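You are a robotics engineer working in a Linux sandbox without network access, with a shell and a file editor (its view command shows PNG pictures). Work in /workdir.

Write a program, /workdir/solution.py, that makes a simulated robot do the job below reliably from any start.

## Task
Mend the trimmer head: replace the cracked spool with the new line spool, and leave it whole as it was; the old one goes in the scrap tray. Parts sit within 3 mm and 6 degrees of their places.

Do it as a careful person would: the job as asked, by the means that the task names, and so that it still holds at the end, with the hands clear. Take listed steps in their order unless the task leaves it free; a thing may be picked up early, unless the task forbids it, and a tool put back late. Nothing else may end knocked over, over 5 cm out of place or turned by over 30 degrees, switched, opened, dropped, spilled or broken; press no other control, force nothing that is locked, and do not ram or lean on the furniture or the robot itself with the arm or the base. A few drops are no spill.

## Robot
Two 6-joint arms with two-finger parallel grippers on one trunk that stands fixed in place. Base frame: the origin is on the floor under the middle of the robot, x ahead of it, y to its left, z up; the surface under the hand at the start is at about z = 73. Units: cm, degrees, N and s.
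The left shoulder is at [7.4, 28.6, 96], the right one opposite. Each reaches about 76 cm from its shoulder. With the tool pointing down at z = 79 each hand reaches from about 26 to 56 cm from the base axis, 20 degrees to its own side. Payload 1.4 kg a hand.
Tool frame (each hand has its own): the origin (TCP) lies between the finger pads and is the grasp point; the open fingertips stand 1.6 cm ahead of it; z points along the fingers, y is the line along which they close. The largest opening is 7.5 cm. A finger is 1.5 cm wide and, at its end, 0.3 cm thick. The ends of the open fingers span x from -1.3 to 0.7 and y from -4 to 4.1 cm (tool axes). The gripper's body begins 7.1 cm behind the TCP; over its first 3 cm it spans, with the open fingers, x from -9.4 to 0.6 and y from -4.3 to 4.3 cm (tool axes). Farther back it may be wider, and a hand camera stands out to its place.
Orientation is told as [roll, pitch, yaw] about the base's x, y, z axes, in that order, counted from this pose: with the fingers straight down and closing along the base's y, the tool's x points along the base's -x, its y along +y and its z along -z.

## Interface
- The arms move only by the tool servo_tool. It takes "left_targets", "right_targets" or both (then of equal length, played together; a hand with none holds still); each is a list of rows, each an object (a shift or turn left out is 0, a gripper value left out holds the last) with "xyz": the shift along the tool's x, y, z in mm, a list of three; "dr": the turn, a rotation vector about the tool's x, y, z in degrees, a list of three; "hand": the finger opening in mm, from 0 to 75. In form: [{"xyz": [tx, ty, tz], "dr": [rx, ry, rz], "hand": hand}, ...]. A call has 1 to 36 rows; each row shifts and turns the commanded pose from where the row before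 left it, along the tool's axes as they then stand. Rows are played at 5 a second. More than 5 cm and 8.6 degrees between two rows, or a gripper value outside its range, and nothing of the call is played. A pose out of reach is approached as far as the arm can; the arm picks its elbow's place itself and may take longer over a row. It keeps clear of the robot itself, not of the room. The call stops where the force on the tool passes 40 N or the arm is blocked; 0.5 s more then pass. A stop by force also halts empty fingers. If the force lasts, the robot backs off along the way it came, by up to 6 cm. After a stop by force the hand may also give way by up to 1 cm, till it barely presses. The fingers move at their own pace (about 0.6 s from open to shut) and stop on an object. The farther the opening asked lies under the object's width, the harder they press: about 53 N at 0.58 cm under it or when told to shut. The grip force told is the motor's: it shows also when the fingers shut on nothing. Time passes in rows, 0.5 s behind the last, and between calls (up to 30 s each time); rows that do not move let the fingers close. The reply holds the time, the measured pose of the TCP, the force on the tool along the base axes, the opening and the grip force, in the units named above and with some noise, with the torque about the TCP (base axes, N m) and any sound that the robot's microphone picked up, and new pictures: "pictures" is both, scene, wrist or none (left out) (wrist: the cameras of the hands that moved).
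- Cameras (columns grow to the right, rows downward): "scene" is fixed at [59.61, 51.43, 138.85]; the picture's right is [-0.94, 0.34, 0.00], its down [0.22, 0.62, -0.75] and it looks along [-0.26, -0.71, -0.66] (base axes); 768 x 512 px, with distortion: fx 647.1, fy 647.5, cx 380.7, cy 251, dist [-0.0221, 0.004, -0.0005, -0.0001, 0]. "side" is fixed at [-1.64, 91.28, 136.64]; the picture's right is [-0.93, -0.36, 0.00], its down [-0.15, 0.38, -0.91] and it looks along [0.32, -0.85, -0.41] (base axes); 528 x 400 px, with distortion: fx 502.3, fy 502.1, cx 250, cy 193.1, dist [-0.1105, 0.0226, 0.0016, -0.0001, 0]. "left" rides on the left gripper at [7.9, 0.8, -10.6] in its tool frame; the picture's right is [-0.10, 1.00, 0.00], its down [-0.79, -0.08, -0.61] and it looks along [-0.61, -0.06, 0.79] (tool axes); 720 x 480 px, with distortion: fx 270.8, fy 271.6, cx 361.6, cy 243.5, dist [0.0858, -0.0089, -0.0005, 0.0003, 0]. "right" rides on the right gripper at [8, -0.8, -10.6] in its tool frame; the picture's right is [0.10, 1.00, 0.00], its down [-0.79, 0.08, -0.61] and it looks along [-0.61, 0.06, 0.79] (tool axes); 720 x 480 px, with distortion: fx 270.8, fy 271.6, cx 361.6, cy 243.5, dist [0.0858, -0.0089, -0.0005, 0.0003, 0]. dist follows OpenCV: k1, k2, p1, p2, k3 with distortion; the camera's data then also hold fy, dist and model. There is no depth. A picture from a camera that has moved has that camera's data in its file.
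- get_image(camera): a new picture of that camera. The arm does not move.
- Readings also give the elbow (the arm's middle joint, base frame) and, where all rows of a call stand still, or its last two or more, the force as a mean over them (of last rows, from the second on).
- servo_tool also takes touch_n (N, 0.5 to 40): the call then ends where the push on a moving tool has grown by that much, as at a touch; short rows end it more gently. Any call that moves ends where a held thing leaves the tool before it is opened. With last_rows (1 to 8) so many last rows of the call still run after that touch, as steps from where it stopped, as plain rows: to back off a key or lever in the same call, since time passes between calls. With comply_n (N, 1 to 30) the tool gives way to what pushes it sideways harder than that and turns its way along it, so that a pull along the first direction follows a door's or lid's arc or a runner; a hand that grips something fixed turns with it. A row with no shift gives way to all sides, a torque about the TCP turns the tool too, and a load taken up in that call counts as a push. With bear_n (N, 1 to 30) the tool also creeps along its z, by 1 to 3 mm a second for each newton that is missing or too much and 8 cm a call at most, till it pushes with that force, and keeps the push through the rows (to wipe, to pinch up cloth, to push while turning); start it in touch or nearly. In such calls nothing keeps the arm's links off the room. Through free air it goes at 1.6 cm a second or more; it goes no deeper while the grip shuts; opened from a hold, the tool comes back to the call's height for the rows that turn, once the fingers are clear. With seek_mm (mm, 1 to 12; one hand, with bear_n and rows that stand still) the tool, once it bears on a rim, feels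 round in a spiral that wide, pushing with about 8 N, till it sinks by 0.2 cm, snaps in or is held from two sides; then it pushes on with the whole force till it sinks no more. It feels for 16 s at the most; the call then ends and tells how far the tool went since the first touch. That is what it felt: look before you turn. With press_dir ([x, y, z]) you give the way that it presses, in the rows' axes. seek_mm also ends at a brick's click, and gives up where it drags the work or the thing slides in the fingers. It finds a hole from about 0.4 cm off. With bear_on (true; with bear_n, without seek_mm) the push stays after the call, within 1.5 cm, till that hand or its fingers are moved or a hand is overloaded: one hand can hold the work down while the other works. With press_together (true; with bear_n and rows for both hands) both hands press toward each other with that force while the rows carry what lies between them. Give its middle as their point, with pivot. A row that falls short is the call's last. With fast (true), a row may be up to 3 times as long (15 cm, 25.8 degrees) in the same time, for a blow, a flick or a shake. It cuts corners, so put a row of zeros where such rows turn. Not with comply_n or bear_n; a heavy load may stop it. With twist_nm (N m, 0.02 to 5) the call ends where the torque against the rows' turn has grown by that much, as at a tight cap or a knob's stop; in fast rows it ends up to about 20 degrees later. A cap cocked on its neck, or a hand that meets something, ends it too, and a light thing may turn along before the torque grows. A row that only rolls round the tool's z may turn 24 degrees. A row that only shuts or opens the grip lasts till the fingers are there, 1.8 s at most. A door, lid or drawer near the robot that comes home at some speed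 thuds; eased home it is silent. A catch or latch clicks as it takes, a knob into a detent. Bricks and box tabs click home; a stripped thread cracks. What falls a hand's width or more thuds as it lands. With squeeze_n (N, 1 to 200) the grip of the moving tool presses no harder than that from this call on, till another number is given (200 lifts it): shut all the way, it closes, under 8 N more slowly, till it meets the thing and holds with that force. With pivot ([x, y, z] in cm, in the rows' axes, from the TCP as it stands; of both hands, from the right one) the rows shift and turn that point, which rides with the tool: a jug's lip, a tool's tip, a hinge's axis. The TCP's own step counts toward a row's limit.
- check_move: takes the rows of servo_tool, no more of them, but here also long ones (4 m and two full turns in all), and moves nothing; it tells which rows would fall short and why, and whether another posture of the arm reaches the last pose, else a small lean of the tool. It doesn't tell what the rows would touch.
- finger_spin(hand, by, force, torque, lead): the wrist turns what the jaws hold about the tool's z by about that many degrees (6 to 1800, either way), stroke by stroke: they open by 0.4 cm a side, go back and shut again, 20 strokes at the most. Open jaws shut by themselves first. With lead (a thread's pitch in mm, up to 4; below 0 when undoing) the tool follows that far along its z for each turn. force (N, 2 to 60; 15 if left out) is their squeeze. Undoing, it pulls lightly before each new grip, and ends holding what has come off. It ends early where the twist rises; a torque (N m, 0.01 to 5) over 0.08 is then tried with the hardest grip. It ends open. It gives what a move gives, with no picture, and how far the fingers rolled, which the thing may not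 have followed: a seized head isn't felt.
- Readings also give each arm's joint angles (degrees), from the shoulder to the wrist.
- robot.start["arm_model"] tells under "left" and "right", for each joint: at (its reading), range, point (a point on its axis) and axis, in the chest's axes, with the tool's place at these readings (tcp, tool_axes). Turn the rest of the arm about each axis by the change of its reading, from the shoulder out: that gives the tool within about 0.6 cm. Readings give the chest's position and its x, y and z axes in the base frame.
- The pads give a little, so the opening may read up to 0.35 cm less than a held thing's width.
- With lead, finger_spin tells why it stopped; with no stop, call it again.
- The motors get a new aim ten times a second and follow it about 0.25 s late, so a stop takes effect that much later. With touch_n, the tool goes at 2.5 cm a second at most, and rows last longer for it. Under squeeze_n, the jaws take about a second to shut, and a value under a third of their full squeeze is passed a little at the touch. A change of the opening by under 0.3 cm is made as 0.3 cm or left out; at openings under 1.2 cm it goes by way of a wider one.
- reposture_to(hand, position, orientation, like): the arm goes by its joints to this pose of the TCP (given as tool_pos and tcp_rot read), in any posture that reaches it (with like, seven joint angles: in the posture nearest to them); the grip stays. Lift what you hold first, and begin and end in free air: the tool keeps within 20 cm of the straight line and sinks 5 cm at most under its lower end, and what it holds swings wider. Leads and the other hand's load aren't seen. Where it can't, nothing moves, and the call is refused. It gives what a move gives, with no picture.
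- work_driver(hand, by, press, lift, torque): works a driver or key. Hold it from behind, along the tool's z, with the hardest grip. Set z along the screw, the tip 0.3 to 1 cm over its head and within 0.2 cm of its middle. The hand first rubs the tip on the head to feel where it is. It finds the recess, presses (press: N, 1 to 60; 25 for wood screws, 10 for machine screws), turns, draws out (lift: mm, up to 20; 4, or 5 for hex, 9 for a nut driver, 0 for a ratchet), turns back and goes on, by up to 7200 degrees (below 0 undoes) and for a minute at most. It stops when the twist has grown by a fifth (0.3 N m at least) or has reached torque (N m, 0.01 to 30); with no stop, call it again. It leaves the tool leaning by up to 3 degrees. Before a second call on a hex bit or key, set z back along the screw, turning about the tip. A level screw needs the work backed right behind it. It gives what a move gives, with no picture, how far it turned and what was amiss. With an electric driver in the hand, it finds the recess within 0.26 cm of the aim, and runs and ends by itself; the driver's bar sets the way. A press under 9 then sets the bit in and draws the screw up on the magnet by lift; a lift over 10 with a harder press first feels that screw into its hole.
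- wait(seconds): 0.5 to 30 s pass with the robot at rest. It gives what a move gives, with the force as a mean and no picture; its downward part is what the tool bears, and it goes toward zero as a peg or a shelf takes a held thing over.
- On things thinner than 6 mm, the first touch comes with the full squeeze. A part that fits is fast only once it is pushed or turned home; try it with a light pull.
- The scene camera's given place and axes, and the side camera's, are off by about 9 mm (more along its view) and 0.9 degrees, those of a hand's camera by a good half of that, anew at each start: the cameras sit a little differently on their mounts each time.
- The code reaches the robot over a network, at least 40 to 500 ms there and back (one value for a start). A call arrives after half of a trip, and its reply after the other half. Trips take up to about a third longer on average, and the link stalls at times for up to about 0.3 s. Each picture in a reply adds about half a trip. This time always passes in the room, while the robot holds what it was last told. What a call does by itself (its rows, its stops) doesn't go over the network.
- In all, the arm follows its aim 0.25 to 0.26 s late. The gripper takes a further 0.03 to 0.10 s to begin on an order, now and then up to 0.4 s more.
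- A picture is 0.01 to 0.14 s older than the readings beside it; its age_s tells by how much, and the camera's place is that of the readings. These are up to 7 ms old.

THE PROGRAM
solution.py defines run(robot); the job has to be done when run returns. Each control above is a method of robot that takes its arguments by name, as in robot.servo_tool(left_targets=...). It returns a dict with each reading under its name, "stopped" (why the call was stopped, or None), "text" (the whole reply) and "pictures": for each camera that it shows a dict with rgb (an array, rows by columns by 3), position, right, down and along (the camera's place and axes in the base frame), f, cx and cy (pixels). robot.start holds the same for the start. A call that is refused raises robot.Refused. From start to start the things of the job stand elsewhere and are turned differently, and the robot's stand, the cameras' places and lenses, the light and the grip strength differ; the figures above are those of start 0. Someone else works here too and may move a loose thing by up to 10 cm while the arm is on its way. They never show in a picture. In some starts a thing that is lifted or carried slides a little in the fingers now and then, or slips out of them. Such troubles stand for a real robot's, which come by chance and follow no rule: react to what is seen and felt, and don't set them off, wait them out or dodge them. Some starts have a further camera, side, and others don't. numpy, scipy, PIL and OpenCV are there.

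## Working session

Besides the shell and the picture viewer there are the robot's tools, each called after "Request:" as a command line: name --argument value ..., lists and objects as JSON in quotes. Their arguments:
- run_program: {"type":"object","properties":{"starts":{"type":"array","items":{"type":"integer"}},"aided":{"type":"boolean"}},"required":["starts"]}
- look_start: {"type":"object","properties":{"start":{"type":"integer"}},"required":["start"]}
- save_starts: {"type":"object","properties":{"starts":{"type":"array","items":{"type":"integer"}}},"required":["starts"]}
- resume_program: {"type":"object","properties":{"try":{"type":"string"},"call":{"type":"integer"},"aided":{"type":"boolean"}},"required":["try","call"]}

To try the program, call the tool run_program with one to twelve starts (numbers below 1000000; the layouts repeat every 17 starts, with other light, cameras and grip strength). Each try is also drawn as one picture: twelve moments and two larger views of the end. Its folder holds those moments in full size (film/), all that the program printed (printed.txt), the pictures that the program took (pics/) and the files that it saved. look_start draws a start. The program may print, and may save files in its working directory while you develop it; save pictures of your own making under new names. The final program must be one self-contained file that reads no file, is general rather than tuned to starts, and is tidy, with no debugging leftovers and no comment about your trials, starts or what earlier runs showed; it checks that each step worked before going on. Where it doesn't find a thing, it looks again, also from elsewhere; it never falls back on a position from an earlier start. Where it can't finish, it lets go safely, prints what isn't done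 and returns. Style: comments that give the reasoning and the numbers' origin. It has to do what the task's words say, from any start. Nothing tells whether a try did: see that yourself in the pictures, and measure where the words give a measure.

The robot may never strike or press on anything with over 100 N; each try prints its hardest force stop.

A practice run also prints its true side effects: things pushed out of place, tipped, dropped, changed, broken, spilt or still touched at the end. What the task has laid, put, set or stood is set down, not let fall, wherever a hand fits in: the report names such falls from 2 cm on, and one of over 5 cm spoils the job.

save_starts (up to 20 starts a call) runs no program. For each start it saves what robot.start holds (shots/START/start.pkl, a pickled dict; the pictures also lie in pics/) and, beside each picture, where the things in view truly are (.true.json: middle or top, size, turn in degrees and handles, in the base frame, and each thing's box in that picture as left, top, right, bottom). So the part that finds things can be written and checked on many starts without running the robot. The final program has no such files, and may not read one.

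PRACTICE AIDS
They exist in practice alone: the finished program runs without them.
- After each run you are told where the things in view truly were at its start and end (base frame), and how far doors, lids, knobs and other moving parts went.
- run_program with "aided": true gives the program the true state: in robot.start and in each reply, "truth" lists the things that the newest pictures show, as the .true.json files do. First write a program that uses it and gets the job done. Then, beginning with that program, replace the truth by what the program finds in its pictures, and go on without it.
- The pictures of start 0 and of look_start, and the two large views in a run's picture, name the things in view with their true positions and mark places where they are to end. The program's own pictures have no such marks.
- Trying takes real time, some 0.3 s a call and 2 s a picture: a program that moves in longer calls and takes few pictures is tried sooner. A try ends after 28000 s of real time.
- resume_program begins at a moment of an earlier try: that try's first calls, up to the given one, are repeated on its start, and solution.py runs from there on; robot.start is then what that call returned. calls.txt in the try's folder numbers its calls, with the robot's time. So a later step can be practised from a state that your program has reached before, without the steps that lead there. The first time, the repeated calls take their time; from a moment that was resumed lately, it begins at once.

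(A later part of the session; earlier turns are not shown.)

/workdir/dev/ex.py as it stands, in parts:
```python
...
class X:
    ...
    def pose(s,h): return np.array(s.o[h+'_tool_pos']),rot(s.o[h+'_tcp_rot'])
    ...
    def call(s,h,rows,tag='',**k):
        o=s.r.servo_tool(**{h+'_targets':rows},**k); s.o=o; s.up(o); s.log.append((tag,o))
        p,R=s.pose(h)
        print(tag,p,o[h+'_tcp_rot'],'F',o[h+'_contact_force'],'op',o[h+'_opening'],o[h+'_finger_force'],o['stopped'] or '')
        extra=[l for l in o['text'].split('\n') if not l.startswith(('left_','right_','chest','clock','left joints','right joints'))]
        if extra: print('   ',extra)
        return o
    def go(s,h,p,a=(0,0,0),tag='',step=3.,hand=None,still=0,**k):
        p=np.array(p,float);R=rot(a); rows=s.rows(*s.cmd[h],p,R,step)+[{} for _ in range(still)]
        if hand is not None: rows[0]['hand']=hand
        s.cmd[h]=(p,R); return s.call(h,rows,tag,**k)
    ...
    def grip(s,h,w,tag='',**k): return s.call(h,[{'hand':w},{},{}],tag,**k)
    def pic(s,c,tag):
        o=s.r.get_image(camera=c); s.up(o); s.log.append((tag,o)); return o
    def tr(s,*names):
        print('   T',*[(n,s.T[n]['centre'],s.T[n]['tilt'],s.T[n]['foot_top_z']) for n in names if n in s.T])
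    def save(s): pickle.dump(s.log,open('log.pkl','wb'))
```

```bash
cd /workdir; tail -5 runs/004_start2/calls.txt | cut -c1-300; ls runs/004_start2; python -c "
import pickle
L=pickle.load(open('runs/004_start2/log.pkl','rb'))
for t in L[-1][1]['truth']: print(t)
"; cat dev/e2.py | head -40
```

```text
72 117.4 s servo_tool
73 119.1 s servo_tool
74 120.8 s servo_tool
75 122.6 s servo_tool
76 122.7 s get_image
calls.txt
film
film.png
log.pkl
pics
printed.txt
solution.py
{'name': 'trimmer head', 'centre': [36.8, -5.1, 77.4], 'size': [13.6, 13.6, 6.4], 'yaw': -87.0, 'tilt': 0, 'foot_top_z': [74.2, 80.6]}
{'name': 'new line spool', 'centre': [36.4, -28.3, 76.2], 'size': [8.0, 8.0, 4.1], 'yaw': 142.0, 'tilt': 0, 'foot_top_z': [74.2, 78.3]}
{'name': 'bump knob', 'centre': [45.6, -37.0, 76.0], 'size': [5.6, 5.6, 3.6], 'yaw': -87.0, 'tilt': 0, 'foot_top_z': [74.2, 77.8]}
{'name': 'head cover', 'centre': [47.6, -17.0, 75.5], 'size': [10.2, 10.2, 2.7], 'yaw': -87.0, 'tilt': 0, 'foot_top_z': [74.2, 76.9]}
{'name': 'cracked spool', 'centre': [30.4, 8.0, 76.2], 'size': [8.0, 8.0, 4.1], 'yaw': -86.0, 'tilt': 0, 'foot_top_z': [74.2, 78.3]}
{'name': 'scrap tray', 'top': [47.0, 14.4, 74.6], 'size': [14.0, 11.4], 'yaw': 90.0}
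{'name': 'trimmer head board', 'centre': [39.5, -7.6, 73.6], 'size': [80.0, 32.0, 1.2], 'yaw': -90.0, 'tilt': 0, 'foot_top_z': [73.0, 74.2]}
{'name': 'scrap tray', 'centre': [47.0, 14.4, 75.6], 'size': [15.0, 12.5, 2.8], 'yaw': -90.0, 'tilt': 0, 'foot_top_z': [74.2, 77.0]}
{'name': 'trimmer head leaflet', 'centre': [70.6, -7.2, 86.3], 'size': [42.0, 19.3, 26.5], 'yaw': -96.0, 'tilt': 0, 'foot_top_z': [73.0, 99.5]}
def run(robot):
    x=X(robot); H=np.array(x.T['trimmer head']['centre']); S=np.array(x.T['new line spool']['centre'])
    h='right'
    try:
        x.go('left',[26,12,84],(0,0,-60),tag='obs',pictures='wrist')
        x.go(h,[H[0],H[1],90],tag='a')
        x.go(h,[H[0],H[1],84],tag='a1',step=1,pictures='wrist')
        x.go(h,[H[0],H[1],82.9],tag='a2',step=.3,pictures='wrist'); x.pic('left','a2L')
        x.grip(h,0,'g',pictures='wrist',squeeze_n=25); x.tr('head cover')
        x.go(h,[H[0],H[1],84],tag='l1',step=.2,pictures='wrist'); x.tr('head cover','bump knob','trimmer head')
        x.go(h,[H[0],H[1],88],tag='l2',step=.5,pictures='wrist'); x.tr('head cover','bump knob','trimmer head'); x.pic('left','l2L')
        x.go(h,[H[0]+10,H[1]-13,88],tag='m',step=2,pictures='wrist'); x.tr('head cover'); x.pic('left','mL')
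        x.go(h,[H[0]+10,H[1]-13,79],tag='d',step=1)
        x.go(h,[H[0]+10,H[1]-13,77.4],tag='d2',step=.2,pictures='wrist'); x.tr('head cover')
        x.grip(h,75,'o')
        x.go(h,[H[0]+10,H[1]-13,84],tag='u',pictures='wrist'); x.tr('head cover')
        x.go(h,[H[0]+10,H[1]-13,90],tag='u2',pictures='wrist')
        x.go(h,[H[0],H[1],90],tag='k',pictures='wrist')
        x.go(h,[H[0],H[1],83],tag='k1',step=1,pictures='wrist')
        x.grip(h,0,'kg',pictures='wrist'); x.tr('bump knob')
        x.go(h,[H[0],H[1],88],tag='kl',step=.5,pictures='wrist'); x.tr('bump knob','cracked spool'); x.pic('left','klL')
        x.go(h,[H[0]-4,H[1]-13,88],tag='km',step=2,pictures='wrist'); x.pic('left','kmL')
        x.go(h,[H[0]-4,H[1]-13,79],tag='kd',step=1)
        x.go(h,[H[0]-4,H[1]-13,77.1],tag='kd2',step=.2,pictures='wrist'); x.tr('bump knob')
        x.grip(h,75,'o')
        x.go(h,[H[0]-4,H[1]-13,84],tag='ku',pictures='wrist'); x.tr('bump knob')
        x.go(h,[H[0]-4,H[1]-13,90],tag='ku2',pictures='wrist')
        x.go(h,[H[0],H[1],90],tag='s',pictures='wrist',hand=50); print(list(x.T)); print([x.T[k] for k in x.T if 'crack' in k])
        x.go(h,[H[0],H[1],85],tag='s1',pictures='wrist')
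        top=x.T['cracked spool']['foot_top_z'][1]
        x.go(h,[H[0],H[1],top+.3],tag='s2',step=.5,pictures='wrist')
        x.grip(h,0,'sg',pictures='wrist'); x.tr('cracked spool')
        x.go(h,[H[0],H[1],top+3],tag='sl0',step=.5,pictures='wrist'); x.tr('cracked spool')
        x.go(h,[H[0],H[1],88],tag='sl',step=.5,pictures='wrist'); x.tr('cracked spool'); x.pic('left','slL')
        x.go(h,[H[0]+6,H[1],89],tag='sm',pictures='wrist')
        x.go(h,[H[0]+10,H[1],92],tag='sm2',pictures='wrist'); x.pic('left','smL'); x.pic('scene','sc')
    finally: x.save()
```

```bash
cd /workdir/dev; cat > e4.py <<'EOF'
def run(robot):
    x=X(robot); h='right'; H=np.array([36.8,-5.1])
    def centre(name,z):
        for k in range(3):
            x.pic('right','c'); d=H-np.array(x.T[name]['centre'][:2]); x.tr(name)
            if np.abs(d).max()<.06: break
            cp=x.cmd[h][0]; x.go(h,[cp[0]+.8*d[0],cp[1]+.8*d[1],z],tag='cen',still=1)
    def down(z,tag,**k):
        cp=x.cmd[h][0]; o=x.go(h,[cp[0],cp[1],z],tag=tag,step=.3,pictures='wrist',**k)
        if o['stopped']: x.cmd[h]=x.pose(h)
    def up(z,**k):
        cp=x.cmd[h][0]; x.go(h,[cp[0],cp[1],z],tag='up',step=1,pictures='wrist',**k)
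    try:
        x.go(h,[36.4,-27.8,88],tag='s',hand=55); x.go(h,[36.4,-27.8,78.5],tag='s',step=1); x.grip(h,0,'g',squeeze_n=30); up(87)
        x.go(h,[36.8,-4.25,87],tag='m'); x.go(h,[36.8,-4.25,85.6],tag='m',step=.5); centre('new line spool',85.6)
        down(81.2,'ins',touch_n=6); x.tr('new line spool'); x.grip(h,55,'o',pictures='wrist'); x.tr('new line spool'); up(88)
        x.go(h,[45.6,-37,88],tag='k',hand=72); x.go(h,[45.6,-37,76.9],tag='k',step=1); x.grip(h,0,'g'); up(87)
        x.go(h,[36.8,-4.25,87],tag='m'); x.go(h,[36.8,-4.25,85.2],tag='m',step=.5); centre('bump knob',85.2)
        down(82,'ins',touch_n=6); x.tr('bump knob'); x.grip(h,72,'o',pictures='wrist'); x.tr('bump knob'); up(89)
        x.go(h,[47.8,-16.25,88],tag='c',hand=75); x.go(h,[47.8,-16.25,77.4],tag='c',step=1); x.grip(h,0,'g'); up(89)
        x.go(h,[36.8,-4.25,89],tag='m'); x.go(h,[36.8,-4.25,87.5],tag='m',step=.5); centre('head cover',87.5)
        down(82,'ins',touch_n=6); x.tr('head cover')
        down(81,'push',touch_n=20); x.tr('head cover')
        x.grip(h,75,'o',pictures='wrist'); x.tr('head cover'); up(89); x.tr('head cover','bump knob','new line spool')
    finally: x.save()
EOF
cat ex.py e4.py > ../solution.py
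```

```text
(no output)
```

Request:
resume_program --try "004_start2" --call 76 --aided true

```text
start 2: the program ran to its end; ended at 197 s after 46 calls; force stops 0; side effects: th worn was dropped, not set down; picture: runs/007_start2/film.png
truly, at the start (base frame, cm): trimmer head middle [36.8, -5.1, 77.4], turned -87.0 degrees; new line spool middle [36.4, -28.3, 76.2], turned 142.0 degrees; bump knob middle [36.8, -5.1, 81.8], turned -87.0 degrees; head cover middle [36.8, -5.1, 81.0], turned -87.0 degrees; scrap tray top [47.0, 14.4, 74.6], turned 90.0 degrees; trimmer head board middle [39.5, -7.6, 73.6], turned -90.0 degrees; scrap tray middle [47.0, 14.4, 75.6], turned -90.0 degrees; trimmer head leaflet middle [70.6, -7.2, 86.3], turned -96.0 degrees
truly, at the end (base frame, cm): trimmer head middle [36.8, -5.1, 77.4], turned -87.0 degrees; new line spool middle [36.7, -5.1, 79.6], turned 142.0 degrees; bump knob middle [36.8, -5.0, 81.8], turned -83.0 degrees; head cover middle [36.8, -5.1, 81.1], turned -86.0 degrees; cracked spool middle [30.4, 8.0, 76.2], turned -86.0 degrees; scrap tray top [47.0, 14.4, 74.6], turned 90.0 degrees; trimmer head board middle [39.5, -7.6, 73.6], turned -90.0 degrees; scrap tray middle [47.0, 14.4, 75.6], turned -90.0 degrees; trimmer head leaflet middle [70.6, -7.2, 86.3], turned -96.0 degrees
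hanged by as much as was asked; the commanded pose now lies on the row's line, as far along as the tool got"]
   T ('bump knob', [36.8, -5.0, 81.9], 2, [80.0, 83.9])
o [36.33 -3.94 83.28] [-0.1, 0.3, -0.2] F [1.9, 1.4, 0.5] op 7.2 0.2 
   T ('bump knob', [36.8, -5.0, 81.8], 0, [80.0, 83.6])
up [36.36 -3.83 88.75] [-0.1, 0.0, 0.1] F [0.7, -1.2, -1.3] op 7.2 0.1 
c [ 47.81 -16.38  88.12] [-0.2, -0.8, -0.7] F [-5.8, -1.2, -0.9] op 7.5 0.1 
c [ 47.83 -16.4   77.76] [-0.3, -0.6, -0.7] F [-0.4, 0.4, 0.8] op 7.5 0.1 
g [ 47.83 -16.39  77.64] [-0.2, -0.5, -0.5] F [4.3, 1.5, 2.3] op 5.7 26.7 
up [ 47.89 -16.35  89.16] [-0.1, -0.7, -0.3] F [-0.2, 0.5, -0.6] op 5.7 26.6 
m [36.77 -4.37 88.96] [-0.2, 0.1, -0.1] F [3.6, 2.9, 0.4] op 5.7 26.7 
m [36.88 -4.3  87.64] [0.1, -0.3, -0.2] F [0.0, -0.7, 0.7] op 5.7 26.9 
   T ('head cover', [36.8, -5.3, 85.5], 1, [83.9, 87.0])
cen [36.85 -4.14 87.58] [0.1, -0.3, -0.1] F [-2.6, -2.3, 0.0] op 5.7 26.5 
   T ('head cover', [36.9, -5.3, 85.4], 1, [83.9, 86.9])
cen [36.85 -4.02 87.52] [0.1, -0.3, -0.2] F [-2.6, -2.7, -1.0] op 5.7 26.7 
   T ('head cover', [36.9, -5.2, 85.3], 1, [83.8, 86.9])
cen [36.79 -3.83 87.6 ] [0.2, -0.4, -0.1] F [-2.9, -2.5, -0.6] op 5.7 26.8 
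ins [36.7  -3.86 83.37] [0.2, -0.4, -0.2] F [1.8, 0.4, 2.3] op 5.7 26.9 stopped in row 17 (right hand): the force on the tool changed by as much as was asked; the commanded pose now lies on the row's line, as far along as the tool got
    ["stopped in row 17 (right hand): the force on the tool changed by as much as was asked; the commanded pose now lies on the row's line, as far along as the tool got"]
   T ('head cover', [36.8, -5.0, 81.2], 1, [79.7, 82.7])
push [36.65 -3.88 83.17] [0.2, 0.2, -0.2] F [-2.6, -2.5, 1.8] op 5.7 26.1 stopped in row 6 (right hand): the force on the tool changed by as much as was asked; the commanded pose now lies on the row's line, as far along as the tool got
    ["stopped in row 6 (right hand): the force on the tool changed by as much as was asked; the commanded pose now lies on the row's line, as far along as the tool got"]
   T ('head cover', [36.8, -5.1, 81.1], 0, [79.7, 82.4])
o [36.71 -3.91 83.05] [-0.1, 0.1, -0.1] F [-1.6, -2.4, 1.1] op 7.5 0.0 
   T ('head cover', [36.8, -5.1, 81.1], 0, [79.7, 82.4])
up [36.83 -3.81 88.58] [-0.3, 0.0, 0.1] F [3.1, 2.0, -2.1] op 7.5 0.0 
   T ('head cover', [36.8, -5.1, 81.1], 0, [79.7, 82.4]) ('bump knob', [36.8, -5.0, 81.8], 0, [80.0, 83.6]) ('new line spool', [36.7, -5.1, 79.6], 0, [77.6, 81.7])
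```

```bash
cd /workdir; cut -c1-170 runs/007_start2/printed.txt | grep -v '^    \["stopped' | head -50; python - <<'EOF'
import pickle
L=pickle.load(open('runs/007_start2/log.pkl','rb'))
for t,o in L:
    if 'heard' in o['text']: print(t,[l for l in o['text'].split('\n') if 'heard' in l])
EOF
```

```text
s [ 36.36 -27.89  87.94] [-0.4, 0.5, -0.2] F [-2.5, -0.2, 0.2] op 5.4 0.0 
s [ 36.43 -27.84  78.54] [-0.4, 0.3, -0.1] F [0.3, -0.4, 0.4] op 5.4 0.0 
g [ 36.39 -27.82  78.5 ] [-0.2, 0.6, 0.3] F [3.1, 0.5, 2.3] op 3.12 25.4 
up [ 36.35 -27.88  86.76] [-0.2, 0.5, 0.3] F [0.2, 0.1, -2.4] op 3.12 25.5 
m [36.94 -4.27 86.92] [0.2, 0.3, 0.6] F [-4.4, -2.6, -0.6] op 3.12 26.3 
m [36.73 -4.23 85.64] [0.1, 0.4, 0.6] F [1.3, 0.1, -0.6] op 3.12 26.4 
   T ('new line spool', [37.0, -5.4, 83.1], 3, [80.8, 85.4])
cen [36.51 -4.04 85.57] [0.0, 0.5, 0.6] F [0.1, -0.3, 0.1] op 3.12 26.2 
   T ('new line spool', [36.9, -5.2, 83.0], 3, [80.8, 85.3])
cen [36.41 -3.96 85.52] [0.0, 0.5, 0.6] F [0.8, 0.6, -1.2] op 3.12 26.0 
   T ('new line spool', [36.8, -5.2, 83.0], 3, [80.7, 85.3])
cen [36.48 -3.86 85.54] [0.1, 0.4, 0.6] F [-3.0, -2.6, -1.1] op 3.12 26.3 
ins [36.37 -3.85 82.23] [0.1, 0.4, 0.5] F [0.7, -0.5, -1.8] op 3.12 29.6 stopped in row 14 (right hand): the force on the tool changed by as much as was asked; the comman
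   T ('new line spool', [36.7, -5.1, 79.7], 1, [77.6, 81.9])
o [36.37 -3.86 82.22] [0.0, 0.4, 0.5] F [-0.6, 0.2, -1.1] op 5.52 0.0 
   T ('new line spool', [36.7, -5.1, 79.6], 0, [77.6, 81.7])
up [36.32 -3.87 87.79] [-0.2, 0.4, 0.0] F [0.3, -0.5, -1.2] op 5.52 0.0 
k [ 45.6  -37.24  88.08] [-0.5, -0.4, -0.4] F [-4.7, 0.4, -0.6] op 7.2 0.0 
k [ 45.53 -37.15  77.22] [-0.5, -0.1, -0.3] F [1.7, -0.1, -0.1] op 7.2 0.0 
g [ 45.55 -37.06  77.15] [-0.4, -0.1, -0.2] F [3.4, 0.3, 2.8] op 4.74 28.7 
up [ 45.48 -37.07  86.93] [-0.4, 0.0, -0.3] F [-0.2, 0.1, -1.5] op 4.74 28.8 
m [36.84 -4.15 87.06] [0.3, 0.1, 0.2] F [-4.2, -2.7, -0.4] op 4.71 26.2 
m [36.73 -4.1  85.41] [0.2, 0.3, 0.2] F [-0.2, 0.6, 0.6] op 4.71 25.9 
   T ('bump knob', [37.1, -5.2, 84.0], 2, [82.1, 85.9])
cen [36.5  -4.14 85.3 ] [0.0, 0.6, 0.2] F [2.9, 1.0, 0.5] op 4.71 26.3 
   T ('bump knob', [36.9, -5.3, 83.8], 3, [81.9, 85.8])
cen [36.42 -4.05 85.3 ] [0.0, 0.6, 0.2] F [-0.8, -2.2, -0.2] op 4.71 26.2 
   T ('bump knob', [36.9, -5.2, 83.8], 3, [81.9, 85.8])
cen [36.4  -3.95 85.32] [0.0, 0.5, 0.2] F [0.2, -0.1, 0.6] op 4.71 27.0 
ins [36.34 -3.86 83.35] [0.1, 0.4, 0.1] F [-0.5, -0.7, 1.3] op 4.71 25.7 stopped in row 9 (right hand): the force on the tool changed by as much as was asked; the command
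   T ('bump knob', [36.8, -5.0, 81.9], 2, [80.0, 83.9])
o [36.33 -3.94 83.28] [-0.1, 0.3, -0.2] F [1.9, 1.4, 0.5] op 7.2 0.2 
   T ('bump knob', [36.8, -5.0, 81.8], 0, [80.0, 83.6])
up [36.36 -3.83 88.75] [-0.1, 0.0, 0.1] F [0.7, -1.2, -1.3] op 7.2 0.1 
c [ 47.81 -16.38  88.12] [-0.2, -0.8, -0.7] F [-5.8, -1.2, -0.9] op 7.5 0.1 
c [ 47.83 -16.4   77.76] [-0.3, -0.6, -0.7] F [-0.4, 0.4, 0.8] op 7.5 0.1 
g [ 47.83 -16.39  77.64] [-0.2, -0.5, -0.5] F [4.3, 1.5, 2.3] op 5.7 26.7 
up [ 47.89 -16.35  89.16] [-0.1, -0.7, -0.3] F [-0.2, 0.5, -0.6] op 5.7 26.6 
m [36.77 -4.37 88.96] [-0.2, 0.1, -0.1] F [3.6, 2.9, 0.4] op 5.7 26.7 
m [36.88 -4.3  87.64] [0.1, -0.3, -0.2] F [0.0, -0.7, 0.7] op 5.7 26.9 
   T ('head cover', [36.8, -5.3, 85.5], 1, [83.9, 87.0])
cen [36.85 -4.14 87.58] [0.1, -0.3, -0.1] F [-2.6, -2.3, 0.0] op 5.7 26.5 
   T ('head cover', [36.9, -5.3, 85.4], 1, [83.9, 86.9])
cen [36.85 -4.02 87.52] [0.1, -0.3, -0.2] F [-2.6, -2.7, -1.0] op 5.7 26.7 
   T ('head cover', [36.9, -5.2, 85.3], 1, [83.8, 86.9])
cen [36.79 -3.83 87.6 ] [0.2, -0.4, -0.1] F [-2.9, -2.5, -0.6] op 5.7 26.8 
ins [36.7  -3.86 83.37] [0.2, -0.4, -0.2] F [1.8, 0.4, 2.3] op 5.7 26.9 stopped in row 17 (right hand): the force on the tool changed by as much as was asked; the command
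   T ('head cover', [36.8, -5.0, 81.2], 1, [79.7, 82.7])
push [36.65 -3.88 83.17] [0.2, 0.2, -0.2] F [-2.6, -2.5, 1.8] op 5.7 26.1 stopped in row 6 (right hand): the force on the tool changed by as much as was asked; the comman
   T ('head cover', [36.8, -5.1, 81.1], 0, [79.7, 82.4])
```

View /workdir/runs/007_start2/film.png

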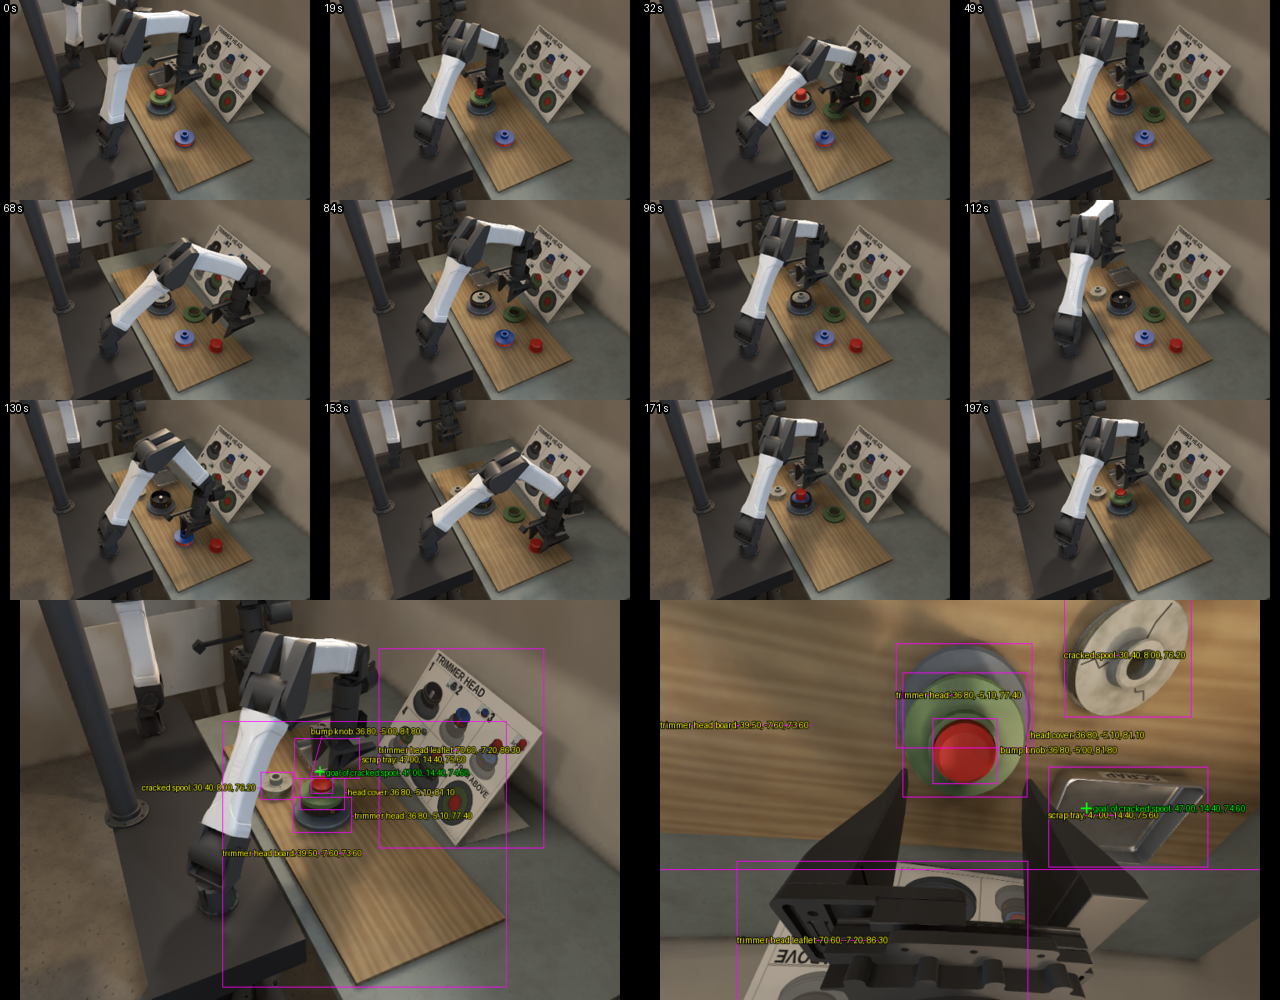

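```bash
cd /workdir/dev; tail -12 ../runs/007_start2/calls.txt; cat > e5.py <<'EOF'
def run(robot):
    x=X(robot); h='right'
    try:
        x.go(h,[36.75,-3.85,83.2],tag='d',step=1,hand=75)
        o=x.go(h,[36.75,-3.85,81],tag='t',step=.3,touch_n=6,pictures='wrist'); x.cmd[h]=x.pose(h); x.tr('head cover')
        for n in (8,12,16,20,25,30):
            x.call(h,[{}]*6,f'bear{n}',bear_n=n,pictures='wrist'); x.tr('head cover','bump knob')
        x.cmd[h]=x.pose(h)
        x.go(h,[36.75,-3.85,88],tag='u',step=1,pictures='wrist'); x.tr('head cover','bump knob')
    finally: x.save()
EOF
cat ex.py e5.py > ../solution.py
```

```text
111 183.0 s servo_tool
112 184.2 s servo_tool
113 184.3 s get_image
114 185.4 s servo_tool
115 185.6 s get_image
116 186.6 s servo_tool
117 186.7 s get_image
118 187.8 s servo_tool
119 191.9 s servo_tool
120 193.8 s servo_tool
121 195.3 s servo_tool
122 197.2 s servo_tool
```

Request:
resume_program --try "007_start2" --call 122 --aided true

```text
start 2: the program ran to its end; ended at 215 s after 9 calls; force stops 0; side effects: th worn was dropped, not set down; picture: runs/008_start2/film.png
truly, at the start (base frame, cm): trimmer head middle [36.8, -5.1, 77.4], turned -87.0 degrees; new line spool middle [36.4, -28.3, 76.2], turned 142.0 degrees; bump knob middle [36.8, -5.1, 81.8], turned -87.0 degrees; head cover middle [36.8, -5.1, 81.0], turned -87.0 degrees; scrap tray top [47.0, 14.4, 74.6], turned 90.0 degrees; trimmer head board middle [39.5, -7.6, 73.6], turned -90.0 degrees; scrap tray middle [47.0, 14.4, 75.6], turned -90.0 degrees; trimmer head leaflet middle [70.6, -7.2, 86.3], turned -96.0 degrees
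truly, at the end (base frame, cm): trimmer head middle [36.8, -5.1, 77.4], turned -87.0 degrees; new line spool middle [36.7, -5.1, 79.6], turned 142.0 degrees; bump knob middle [36.8, -5.1, 81.8], turned -82.0 degrees; head cover middle [36.8, -5.1, 81.0], turned -86.0 degrees; cracked spool middle [30.4, 8.0, 76.2], turned -86.0 degrees; scrap tray top [47.0, 14.4, 74.6], turned 90.0 degrees; trimmer head board middle [39.5, -7.6, 73.6], turned -90.0 degrees; scrap tray middle [47.0, 14.4, 75.6], turned -90.0 degrees; trimmer head leaflet middle [70.6, -7.2, 86.3], turned -96.0 degrees
d [36.69 -3.98 83.4 ] [0.1, -0.2, 0.0] F [-1.3, -1.5, 1.5] op 7.5 0.0 
t [36.74 -3.96 82.7 ] [0.1, -0.2, 0.0] F [0.4, -0.8, 1.2] op 7.5 0.0 stopped in row 5 (right hand): the force on the tool changed by as much as was asked; the commanded pose now lies on the row's line, as far along as the tool got
    ["stopped in row 5 (right hand): the force on the tool changed by as much as was asked; the commanded pose now lies on the row's line, as far along as the tool got"]
   T ('head cover', [36.8, -5.1, 81.0], 0, [79.6, 82.3])
bear8 [36.7  -3.92 82.57] [0.0, -0.2, 0.1] F [2.8, 1.2, 9.5] op 7.5 0.0 
   T ('head cover', [36.8, -5.1, 81.0], 0, [79.6, 82.3]) ('bump knob', [36.8, -5.1, 81.8], 0, [80.0, 83.6])
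bear12 [36.67 -3.88 82.5 ] [0.0, -0.2, 0.1] F [3.3, 1.6, 15.1] op 7.5 0.0 
   T ('head cover', [36.8, -5.1, 81.0], 0, [79.6, 82.3]) ('bump knob', [36.8, -5.1, 81.8], 0, [80.0, 83.6])
bear16 [36.65 -3.87 82.46] [0.1, -0.2, 0.1] F [-0.4, -2.3, 14.8] op 7.5 0.0 
   T ('head cover', [36.8, -5.1, 81.0], 0, [79.6, 82.3]) ('bump knob', [36.8, -5.1, 81.8], 0, [80.0, 83.6])
bear20 [36.66 -3.92 82.37] [0.0, -0.1, 0.1] F [1.1, 0.2, 20.5] op 7.5 0.0 
   T ('head cover', [36.8, -5.1, 81.0], 0, [79.6, 82.3]) ('bump knob', [36.8, -5.1, 81.8], 0, [80.0, 83.6])
bear25 [36.5  -4.05 82.19] [-0.2, 0.2, 0.1] F [2.3, 0.2, 24.7] op 7.5 0.1 
   T ('head cover', [36.8, -5.1, 81.0], 0, [79.6, 82.3]) ('bump knob', [36.8, -5.1, 81.8], 0, [80.0, 83.6])
bear30 [36.41 -4.05 82.01] [-0.3, 0.4, 0.1] F [5.0, 1.6, 30.5] op 7.5 0.1 
   T ('head cover', [36.8, -5.1, 81.0], 0, [79.6, 82.3]) ('bump knob', [36.8, -5.1, 81.8], 0, [80.0, 83.6])
u [36.98 -3.73 86.19] [-0.1, -0.3, 0.2] F [0.9, 0.2, -0.9] op 7.5 0.1 
   T ('head cover', [36.8, -5.1, 81.0], 0, [79.6, 82.3]) ('bump knob', [36.8, -5.1, 81.8], 0, [80.0, 83.6])
```

```bash
cd /workdir/dev; tail -1 ../runs/008_start2/calls.txt; python - <<'EOF'
import pickle
for r in ('003','004','007','008'):
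    L=pickle.load(open(f'/workdir/runs/{r}_start2/log.pkl','rb'))
    for t,o in L:
        if 'heard' in o['text']: print(r,t,[l for l in o['text'].split('\n') if 'heard' in l], o['right_tool_pos'],o['right_contact_force'],[k for k in o if not k.startswith(('left','right'))])
EOF
grep -A3 -E '^(a2|g|l|l1) ' ../runs/004_start2/printed.txt | cut -c1-150 | head -20
cat > e5.py <<'EOF'
def run(robot):
    x=X(robot); h='right'
    try:
        x.go(h,[36.75,-3.9,83.1],tag='d',step=.5,hand=75,still=1)
        x.call(h,[{'hand':0}]+[{}]*6,'g',pictures='wrist',squeeze_n=10); x.tr('head cover')
        for k in range(8): x.go(h,[36.75,-3.9,83.3+.25*k],tag='l',step=.1,still=2,pictures='wrist'); x.tr('head cover','trimmer head')
    finally: x.save()
EOF
cat ex.py e5.py > ../solution.py
```

```text
131 214.6 s servo_tool
003 l1 ['heard: pop'] [36.68, -4.48, 84.08] [-0.7, -0.6, 0.4] ['stopped', 'text', 'clock', 'chest position', 'chest axes', 'heard', 'truth', 'pictures']
004 g ['heard: pop'] [36.78, -4.1, 82.74] [-3.2, -2.5, -0.3] ['stopped', 'text', 'clock', 'chest position', 'chest axes', 'heard', 'truth', 'pictures']
a2 [36.81 -4.31 82.87] [-0.2, -0.2, -0.4] F [-0.3, -0.2, 0.0] op 7.5 0.0 
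g [36.78 -4.1  82.74] [0.4, 0.0, -0.4] F [-3.2, -2.5, -0.3] op 5.7 29.4 
    ['heard: pop']
   T ('head cover', [36.8, -5.1, 81.0], 0, [79.6, 82.3])
l [36.82 -4.11 82.92] [0.4, 0.0, -0.3] F [-2.5, -0.8, 0.0] op 5.7 30.0 
l [36.85 -4.13 83.07] [0.4, 0.1, -0.3] F [-1.9, -1.0, -1.3] op 5.7 29.6 
l [36.78 -4.13 83.21] [0.3, 0.2, -0.3] F [-0.4, -0.8, -1.7] op 5.7 30.0 
l [36.78 -4.11 83.36] [0.3, 0.2, -0.2] F [1.2, 1.4, -0.8] op 5.7 29.5 
l [36.81 -4.13 83.52] [0.3, 0.2, -0.3] F [-0.6, -0.4, -2.0] op 5.7 29.4 
l1 [36.74 -4.13 85.7 ] [0.2, 0.3, -0.1] F [0.8, 0.4, -1.0] op 5.7 30.0 
   T ('head cover', [36.8, -5.2, 83.9], 0, [82.5, 85.3]) ('bump knob', [36.8, -5.1, 81.8], 0, [80.0, 83.6])
l2 [36.83 -4.22 87.76] [0.2, 0.3, -0.2] F [1.0, 0.1, -2.6] op 5.7 30.0 
   T ('head cover', [36.8, -5.1, 85.9], 0, [84.5, 87.3]) ('bump knob', [36.8, -5.1, 81.8], 0, [80.0, 83.6])
```

Request:
resume_program --try "008_start2" --call 131 --aided true

```text
start 2: the program ran to its end; ended at 233 s after 10 calls; force stops 0; side effects: th knob is still touched; th worn was dropped, not set down; picture: runs/009_start2/film.png
truly, at the start (base frame, cm): trimmer head middle [36.8, -5.1, 77.4], turned -87.0 degrees; new line spool middle [36.4, -28.3, 76.2], turned 142.0 degrees; bump knob middle [36.8, -5.1, 81.8], turned -87.0 degrees; head cover middle [36.8, -5.1, 81.0], turned -87.0 degrees; scrap tray top [47.0, 14.4, 74.6], turned 90.0 degrees; trimmer head board middle [39.5, -7.6, 73.6], turned -90.0 degrees; scrap tray middle [47.0, 14.4, 75.6], turned -90.0 degrees; trimmer head leaflet middle [70.6, -7.2, 86.3], turned -96.0 degrees
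truly, at the end (base frame, cm): trimmer head middle [36.8, -5.1, 77.4], turned -87.0 degrees; bump knob middle [36.7, -5.0, 81.8], turned -81.0 degrees; head cover middle [36.8, -5.1, 81.0], turned -86.0 degrees; cracked spool middle [30.4, 8.0, 76.2], turned -86.0 degrees; scrap tray top [47.0, 14.4, 74.6], turned 90.0 degrees; trimmer head board middle [39.5, -7.6, 73.6], turned -90.0 degrees; scrap tray middle [47.0, 14.4, 75.6], turned -90.0 degrees; trimmer head leaflet middle [70.6, -7.2, 86.3], turned -96.0 degrees
d [36.84 -3.9  83.37] [0.0, -0.4, 0.1] F [0.5, -0.5, 1.5] op 7.5 0.1 
g [36.9  -4.   83.21] [-0.1, -0.5, 0.0] F [-1.7, -1.7, 0.1] op 5.73 13.5 
   T ('head cover', [36.8, -5.1, 81.0], 0, [79.6, 82.3])
l [36.85 -3.99 83.28] [-0.1, -0.4, 0.0] F [-0.7, 1.9, -0.8] op 5.73 13.3 
   T ('head cover', [36.8, -5.1, 81.0], 0, [79.6, 82.3]) ('trimmer head', [36.8, -5.1, 77.4], 0, [74.2, 80.6])
l [36.84 -3.99 83.35] [-0.1, -0.4, 0.0] F [0.5, 0.2, -5.5] op 5.73 13.4 
   T ('head cover', [36.8, -5.1, 81.0], 0, [79.6, 82.3]) ('trimmer head', [36.8, -5.1, 77.4], 0, [74.2, 80.6])
l [36.82 -3.95 83.42] [-0.1, -0.4, 0.1] F [-3.3, -1.9, -10.5] op 5.73 13.6 
   T ('head cover', [36.8, -5.1, 81.0], 0, [79.6, 82.3]) ('trimmer head', [36.8, -5.1, 77.4], 0, [74.2, 80.6])
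l [36.88 -4.02 83.46] [-0.4, -0.5, 0.1] F [-1.5, -0.2, -12.7] op 5.73 13.7 
   T ('head cover', [36.8, -5.1, 81.0], 0, [79.6, 82.3]) ('trimmer head', [36.8, -5.1, 77.4], 0, [74.2, 80.6])
l [36.95 -4.03 83.79] [-0.5, -0.8, 0.1] F [0.9, 1.5, -9.6] op 5.73 8.6 
   T ('head cover', [36.8, -5.1, 81.0], 0, [79.6, 82.3]) ('trimmer head', [36.8, -5.1, 77.4], 0, [74.2, 80.6])
l [36.97 -4.01 83.95] [-0.5, -0.9, 0.1] F [0.4, 0.1, -8.7] op 5.73 8.8 
   T ('head cover', [36.8, -5.1, 81.0], 0, [79.6, 82.3]) ('trimmer head', [36.8, -5.1, 77.4], 0, [74.2, 80.6])
l [36.82 -3.95 84.78] [-0.4, -0.7, 0.1] F [-1.0, -1.4, 0.4] op 4.68 12.3 stopped in row 4 (right hand): the held thing left the tool; the commanded pose is now the measured one
    ['stopped in row 4 (right hand): the held thing left the tool; the commanded pose is now the measured one']
   T ('head cover', [36.8, -5.1, 81.0], 0, [79.6, 82.3]) ('trimmer head', [36.8, -5.1, 77.4], 0, [74.2, 80.6])
l [36.75 -3.87 84.84] [-0.3, -0.7, 0.2] F [1.9, 1.9, 0.0] op 4.65 11.5 
   T ('head cover', [36.8, -5.1, 81.0], 0, [79.6, 82.3]) ('trimmer head', [36.8, -5.1, 77.4], 0, [74.2, 80.6])
```

```bash
cd /workdir/dev; cat > e5.py <<'EOF'
def run(robot):
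    x=X(robot); h='right'
    def rel(dz,tag,step=.1,**k):
        n=int(round(abs(dz)/step)); o=x.r.servo_tool(right_targets=[dict(xyz=[0,0,-10*dz/n])]*n+[{}]*k.pop('still',0),**k); x.o=o; x.up(o)
        print(tag,o['right_tool_pos'],o['right_contact_force'],o['right_opening'],o.get('heard'),(o['stopped'] or '')[:40])
        if 'pictures' in k: x.tr('head cover')
    try:
        for d in (0,.5,.8,1.1,1.4,1.7,2.0):
            if d: rel(-d,f'push{d}',still=2,pictures='wrist'); rel(d,'back',still=2)
            rel(.8,'pull',still=2,pictures='wrist'); rel(-.8,'back',still=2)
    finally: x.save()
EOF
cat ex.py e5.py > ../solution.py
```

```text
(no output)
```

Request:
resume_program --try "007_start2" --call 119 --aided true

```text
start 2: the program ran to its end; ended at 274 s after 26 calls; force stops 0; side effects: th worn was dropped, not set down; picture: runs/010_start2/film.png
truly, at the start (base frame, cm): trimmer head middle [36.8, -5.1, 77.4], turned -87.0 degrees; new line spool middle [36.4, -28.3, 76.2], turned 142.0 degrees; bump knob middle [36.8, -5.1, 81.8], turned -87.0 degrees; head cover middle [36.8, -5.1, 81.0], turned -87.0 degrees; scrap tray top [47.0, 14.4, 74.6], turned 90.0 degrees; trimmer head board middle [39.5, -7.6, 73.6], turned -90.0 degrees; scrap tray middle [47.0, 14.4, 75.6], turned -90.0 degrees; trimmer head leaflet middle [70.6, -7.2, 86.3], turned -96.0 degrees
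truly, at the end (base frame, cm): trimmer head middle [36.8, -5.1, 77.4], turned -87.0 degrees; new line spool middle [36.9, -5.0, 79.6], turned 140.0 degrees; bump knob middle [45.6, -37.0, 76.0], turned -87.0 degrees; head cover middle [47.6, -17.0, 75.5], turned -87.0 degrees; cracked spool middle [30.4, 8.0, 76.2], turned -86.0 degrees; scrap tray top [47.0, 14.4, 74.6], turned 90.0 degrees; trimmer head board middle [39.5, -7.6, 73.6], turned -90.0 degrees; scrap tray middle [47.0, 14.4, 75.6], turned -90.0 degrees; trimmer head leaflet middle [70.6, -7.2, 86.3], turned -96.0 degrees
pull [36.75, -3.9, 84.2] [1.0, -0.2, -1.0] 0.0 None 
   T ('head cover', [47.6, -17.0, 75.5], 0, [74.2, 76.9])
back [36.65, -3.9, 83.64] [-2.3, -1.1, -1.1] 0.0 None 
push0.5 [36.72, -3.81, 83.26] [0.0, -0.3, 1.2] 0.0 None 
   T ('head cover', [47.6, -17.0, 75.5], 0, [74.2, 76.9])
back [36.75, -3.91, 83.38] [-0.2, -0.8, 0.1] 0.0 None 
pull [36.77, -3.87, 84.15] [-0.3, -0.3, -0.7] 0.0 None 
   T ('head cover', [47.6, -17.0, 75.5], 0, [74.2, 76.9])
back [36.73, -3.92, 83.76] [0.8, 0.5, 1.6] 0.0 None 
push0.8 [36.7, -3.93, 82.95] [0.8, -0.3, 2.1] 0.0 None 
   T ('head cover', [47.6, -17.0, 75.5], 0, [74.2, 76.9])
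back [36.82, -3.84, 83.46] [2.8, 1.6, -0.5] 0.0 None 
pull [36.82, -3.85, 84.25] [-1.1, -0.2, -1.6] 0.0 None 
   T ('head cover', [47.6, -17.0, 75.5], 0, [74.2, 76.9])
back [36.71, -3.86, 83.7] [-2.2, -1.0, 0.6] 0.0 None 
push1.1 [36.7, -3.89, 82.93] [0.7, -0.4, 6.1] 0.0 None 
   T ('head cover', [47.6, -17.0, 75.5], 0, [74.2, 76.9])
back [36.78, -3.86, 83.46] [-0.4, -0.8, -1.0] 0.0 None 
pull [36.78, -3.84, 84.16] [0.2, -0.2, -1.7] 0.0 None 
   T ('head cover', [47.6, -17.0, 75.5], 0, [74.2, 76.9])
back [36.7, -3.9, 83.72] [-1.8, -2.1, -0.6] 0.0 None 
push1.4 [36.47, -3.97, 82.64] [1.6, 0.2, 7.0] 0.0 None 
   T ('head cover', [47.6, -17.0, 75.5], 0, [74.2, 76.9])
back [36.75, -3.81, 83.42] [0.9, -0.3, -0.9] 0.0 None 
pull [36.77, -3.82, 84.09] [-1.3, -1.0, -0.6] 0.0 None 
   T ('head cover', [47.6, -17.0, 75.5], 0, [74.2, 76.9])
back [36.77, -3.85, 83.76] [1.3, -0.3, 0.8] 0.0 None 
push1.7 [36.5, -4.0, 82.55] [0.5, 0.5, 11.6] 0.0 None 
   T ('head cover', [47.6, -17.0, 75.5], 0, [74.2, 76.9])
back [36.75, -3.79, 83.34] [0.3, -0.4, -0.9] 0.0 None 
pull [36.71, -3.86, 84.21] [1.0, 1.8, -1.0] 0.0 None 
   T ('head cover', [47.6, -17.0, 75.5], 0, [74.2, 76.9])
back [36.67, -3.89, 83.77] [0.8, 0.1, 1.5] 0.0 None 
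push2.0 [36.53, -3.97, 82.52] [-1.1, -2.0, 13.4] 0.0 None 
   T ('head cover', [47.6, -17.0, 75.5], 0, [74.2, 76.9])
back [36.76, -3.89, 83.44] [3.3, 2.0, 0.0] 0.0 None 
pull [36.71, -3.92, 84.17] [0.5, -0.2, -1.4] 0.0 None 
   T ('head cover', [47.6, -17.0, 75.5], 0, [74.2, 76.9])
back [36.72, -3.91, 83.7] [-1.4, 0.0, 1.3] 0.0 None
```

```bash
cd /workdir/dev; python - <<'EOF'
s=open('e4.py').read()
i=s.index("        down(81,'push'")
s=s[:i]+'''        def rel(dz,tag,step=.1,**k):
            n=int(round(abs(dz)/step)); o=x.r.servo_tool(right_targets=[dict(xyz=[0,0,-10*dz/n])]*n+[{}]*k.pop('still',0),**k); x.o=o; x.up(o)
            print(tag,o['right_tool_pos'],o['right_contact_force'],o['right_opening'],o.get('heard'),(o['stopped'] or '')[:40])
            if 'pictures' in k: x.tr('head cover')
        for d in (0,.6,1.,1.4,1.8,2.2):
            if d: rel(-d,f'push{d}',still=2,pictures='wrist'); rel(d,'back',still=2)
            rel(.7,'pull',still=2,pictures='wrist'); rel(-.7,'back',still=2)
    finally: x.save()
'''
open('e6.py','w').write(s)
EOF
cat ex.py e6.py > ../solution.py
```

```text
(no output)
```

Request:
resume_program --try "004_start2" --call 76 --aided true

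```text
start 2: the program ran to its end; ended at 260 s after 65 calls; force stops 2, the hardest at 50 N; side effects: th worn was dropped, not set down; picture: runs/011_start2/film.png
truly, at the start (base frame, cm): trimmer head middle [36.8, -5.1, 77.4], turned -87.0 degrees; new line spool middle [36.4, -28.3, 76.2], turned 142.0 degrees; bump knob middle [36.8, -5.1, 81.8], turned -87.0 degrees; head cover middle [36.8, -5.1, 81.0], turned -87.0 degrees; scrap tray top [47.0, 14.4, 74.6], turned 90.0 degrees; trimmer head board middle [39.5, -7.6, 73.6], turned -90.0 degrees; scrap tray middle [47.0, 14.4, 75.6], turned -90.0 degrees; trimmer head leaflet middle [70.6, -7.2, 86.3], turned -96.0 degrees
truly, at the end (base frame, cm): trimmer head middle [45.4, -1.0, 77.4], turned -62.0 degrees; new line spool middle [36.5, -27.7, 76.2], turned 142.0 degrees; bump knob middle [44.5, -37.4, 76.0], turned -98.0 degrees; head cover middle [45.6, -16.4, 75.5], turned -102.0 degrees; cracked spool middle [30.5, 10.0, 76.2], turned -78.0 degrees; scrap tray top [50.4, 18.6, 74.6], turned 85.0 degrees; trimmer head board middle [39.6, -7.6, 73.6], turned -90.0 degrees; scrap tray middle [50.4, 18.6, 75.6], turned -95.0 degrees; trimmer head leaflet middle [70.6, -7.2, 86.3], turned -96.0 degrees
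ght hand out of reach, approached as far as the arm can: row 2 (row 2: the arm would meet the other arm; short by 1.1 cm and 0.0 degrees)', 'stops so far: 2, the hardest at 50 N']
   T ('head cover', [45.6, -16.4, 75.5], 0, [74.2, 76.9])
cen [26.91  8.59 86.16] [-1.3, -1.0, 3.5] F [-2.8, -3.3, 0.4] op 0.0 38.8 
    ['right hand out of reach, approached as far as the arm can: row 1 (row 1: the arm would meet the other arm; short by 2.9 cm and 0.0 degrees)', 'stops so far: 2, the hardest at 50 N']
ins [26.94  8.34 80.95] [-1.4, -0.9, 3.1] F [0.2, 0.9, 1.6] op 0.0 38.2 
    ['stops so far: 2, the hardest at 50 N']
   T ('head cover', [45.6, -16.4, 75.5], 0, [74.2, 76.9])
pull [26.86, 8.28, 81.36] [0.1, -0.3, -0.3] 0.0 None 
   T ('head cover', [45.6, -16.4, 75.5], 0, [74.2, 76.9])
back [26.82, 8.25, 80.86] [0.6, -0.1, 0.6] 0.0 None 
push0.6 [26.94, 8.31, 80.39] [-0.5, -1.0, 0.8] 0.0 None 
   T ('head cover', [45.6, -16.4, 75.5], 0, [74.2, 76.9])
back [26.92, 8.19, 80.47] [0.8, 0.7, -1.6] 0.0 None 
pull [26.85, 8.24, 81.14] [0.9, 0.6, -1.5] 0.0 None 
   T ('head cover', [45.6, -16.4, 75.5], 0, [74.2, 76.9])
back [26.93, 8.31, 80.99] [-0.6, -1.3, 0.5] 0.0 None 
push1.0 [26.9, 8.29, 79.93] [-1.2, -0.3, 1.3] 0.0 None 
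   T ('head cover', [45.6, -16.4, 75.5], 0, [74.2, 76.9])
back [26.94, 8.24, 80.5] [1.0, 0.0, -1.4] 0.0 None 
pull [26.85, 8.27, 81.26] [0.4, 0.8, -0.9] 0.0 None 
   T ('head cover', [45.6, -16.4, 75.5], 0, [74.2, 76.9])
back [26.89, 8.28, 80.91] [-0.9, -2.5, 0.8] 0.0 None 
push1.4 [26.93, 8.24, 79.59] [-1.0, -0.5, 1.5] 0.0 None 
   T ('head cover', [45.6, -16.4, 75.5], 0, [74.2, 76.9])
back [26.94, 8.36, 80.65] [-0.9, -1.6, -1.1] 0.0 None 
pull [26.95, 8.28, 81.22] [1.0, 0.1, 0.1] 0.0 None 
   T ('head cover', [45.6, -16.4, 75.5], 0, [74.2, 76.9])
back [26.93, 8.25, 80.9] [0.2, 0.8, 0.8] 0.0 None 
push1.8 [26.93, 8.26, 79.17] [-0.5, 0.9, 0.3] 0.0 None 
   T ('head cover', [45.6, -16.4, 75.5], 0, [74.2, 76.9])
back [26.96, 8.28, 80.56] [-0.3, 0.6, -2.0] 0.0 None 
pull [26.97, 8.25, 81.14] [0.7, -0.2, -1.4] 0.0 None 
   T ('head cover', [45.6, -16.4, 75.5], 0, [74.2, 76.9])
back [26.92, 8.31, 80.91] [0.3, -0.5, 1.4] 0.0 None 
push2.2 [26.96, 8.18, 78.65] [-0.4, 0.7, 1.3] 0.0 None 
   T ('head cover', [45.6, -16.4, 75.5], 0, [74.2, 76.9])
back [26.9, 8.29, 80.46] [0.7, -0.1, -1.0] 0.0 None 
pull [26.87, 8.27, 81.22] [0.8, 0.0, -1.7] 0.0 None 
   T ('head cover', [45.6, -16.4, 75.5], 0, [74.2, 76.9])
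back [26.93, 8.15, 80.82] [0.5, 1.0, 0.1] 0.0 None
```

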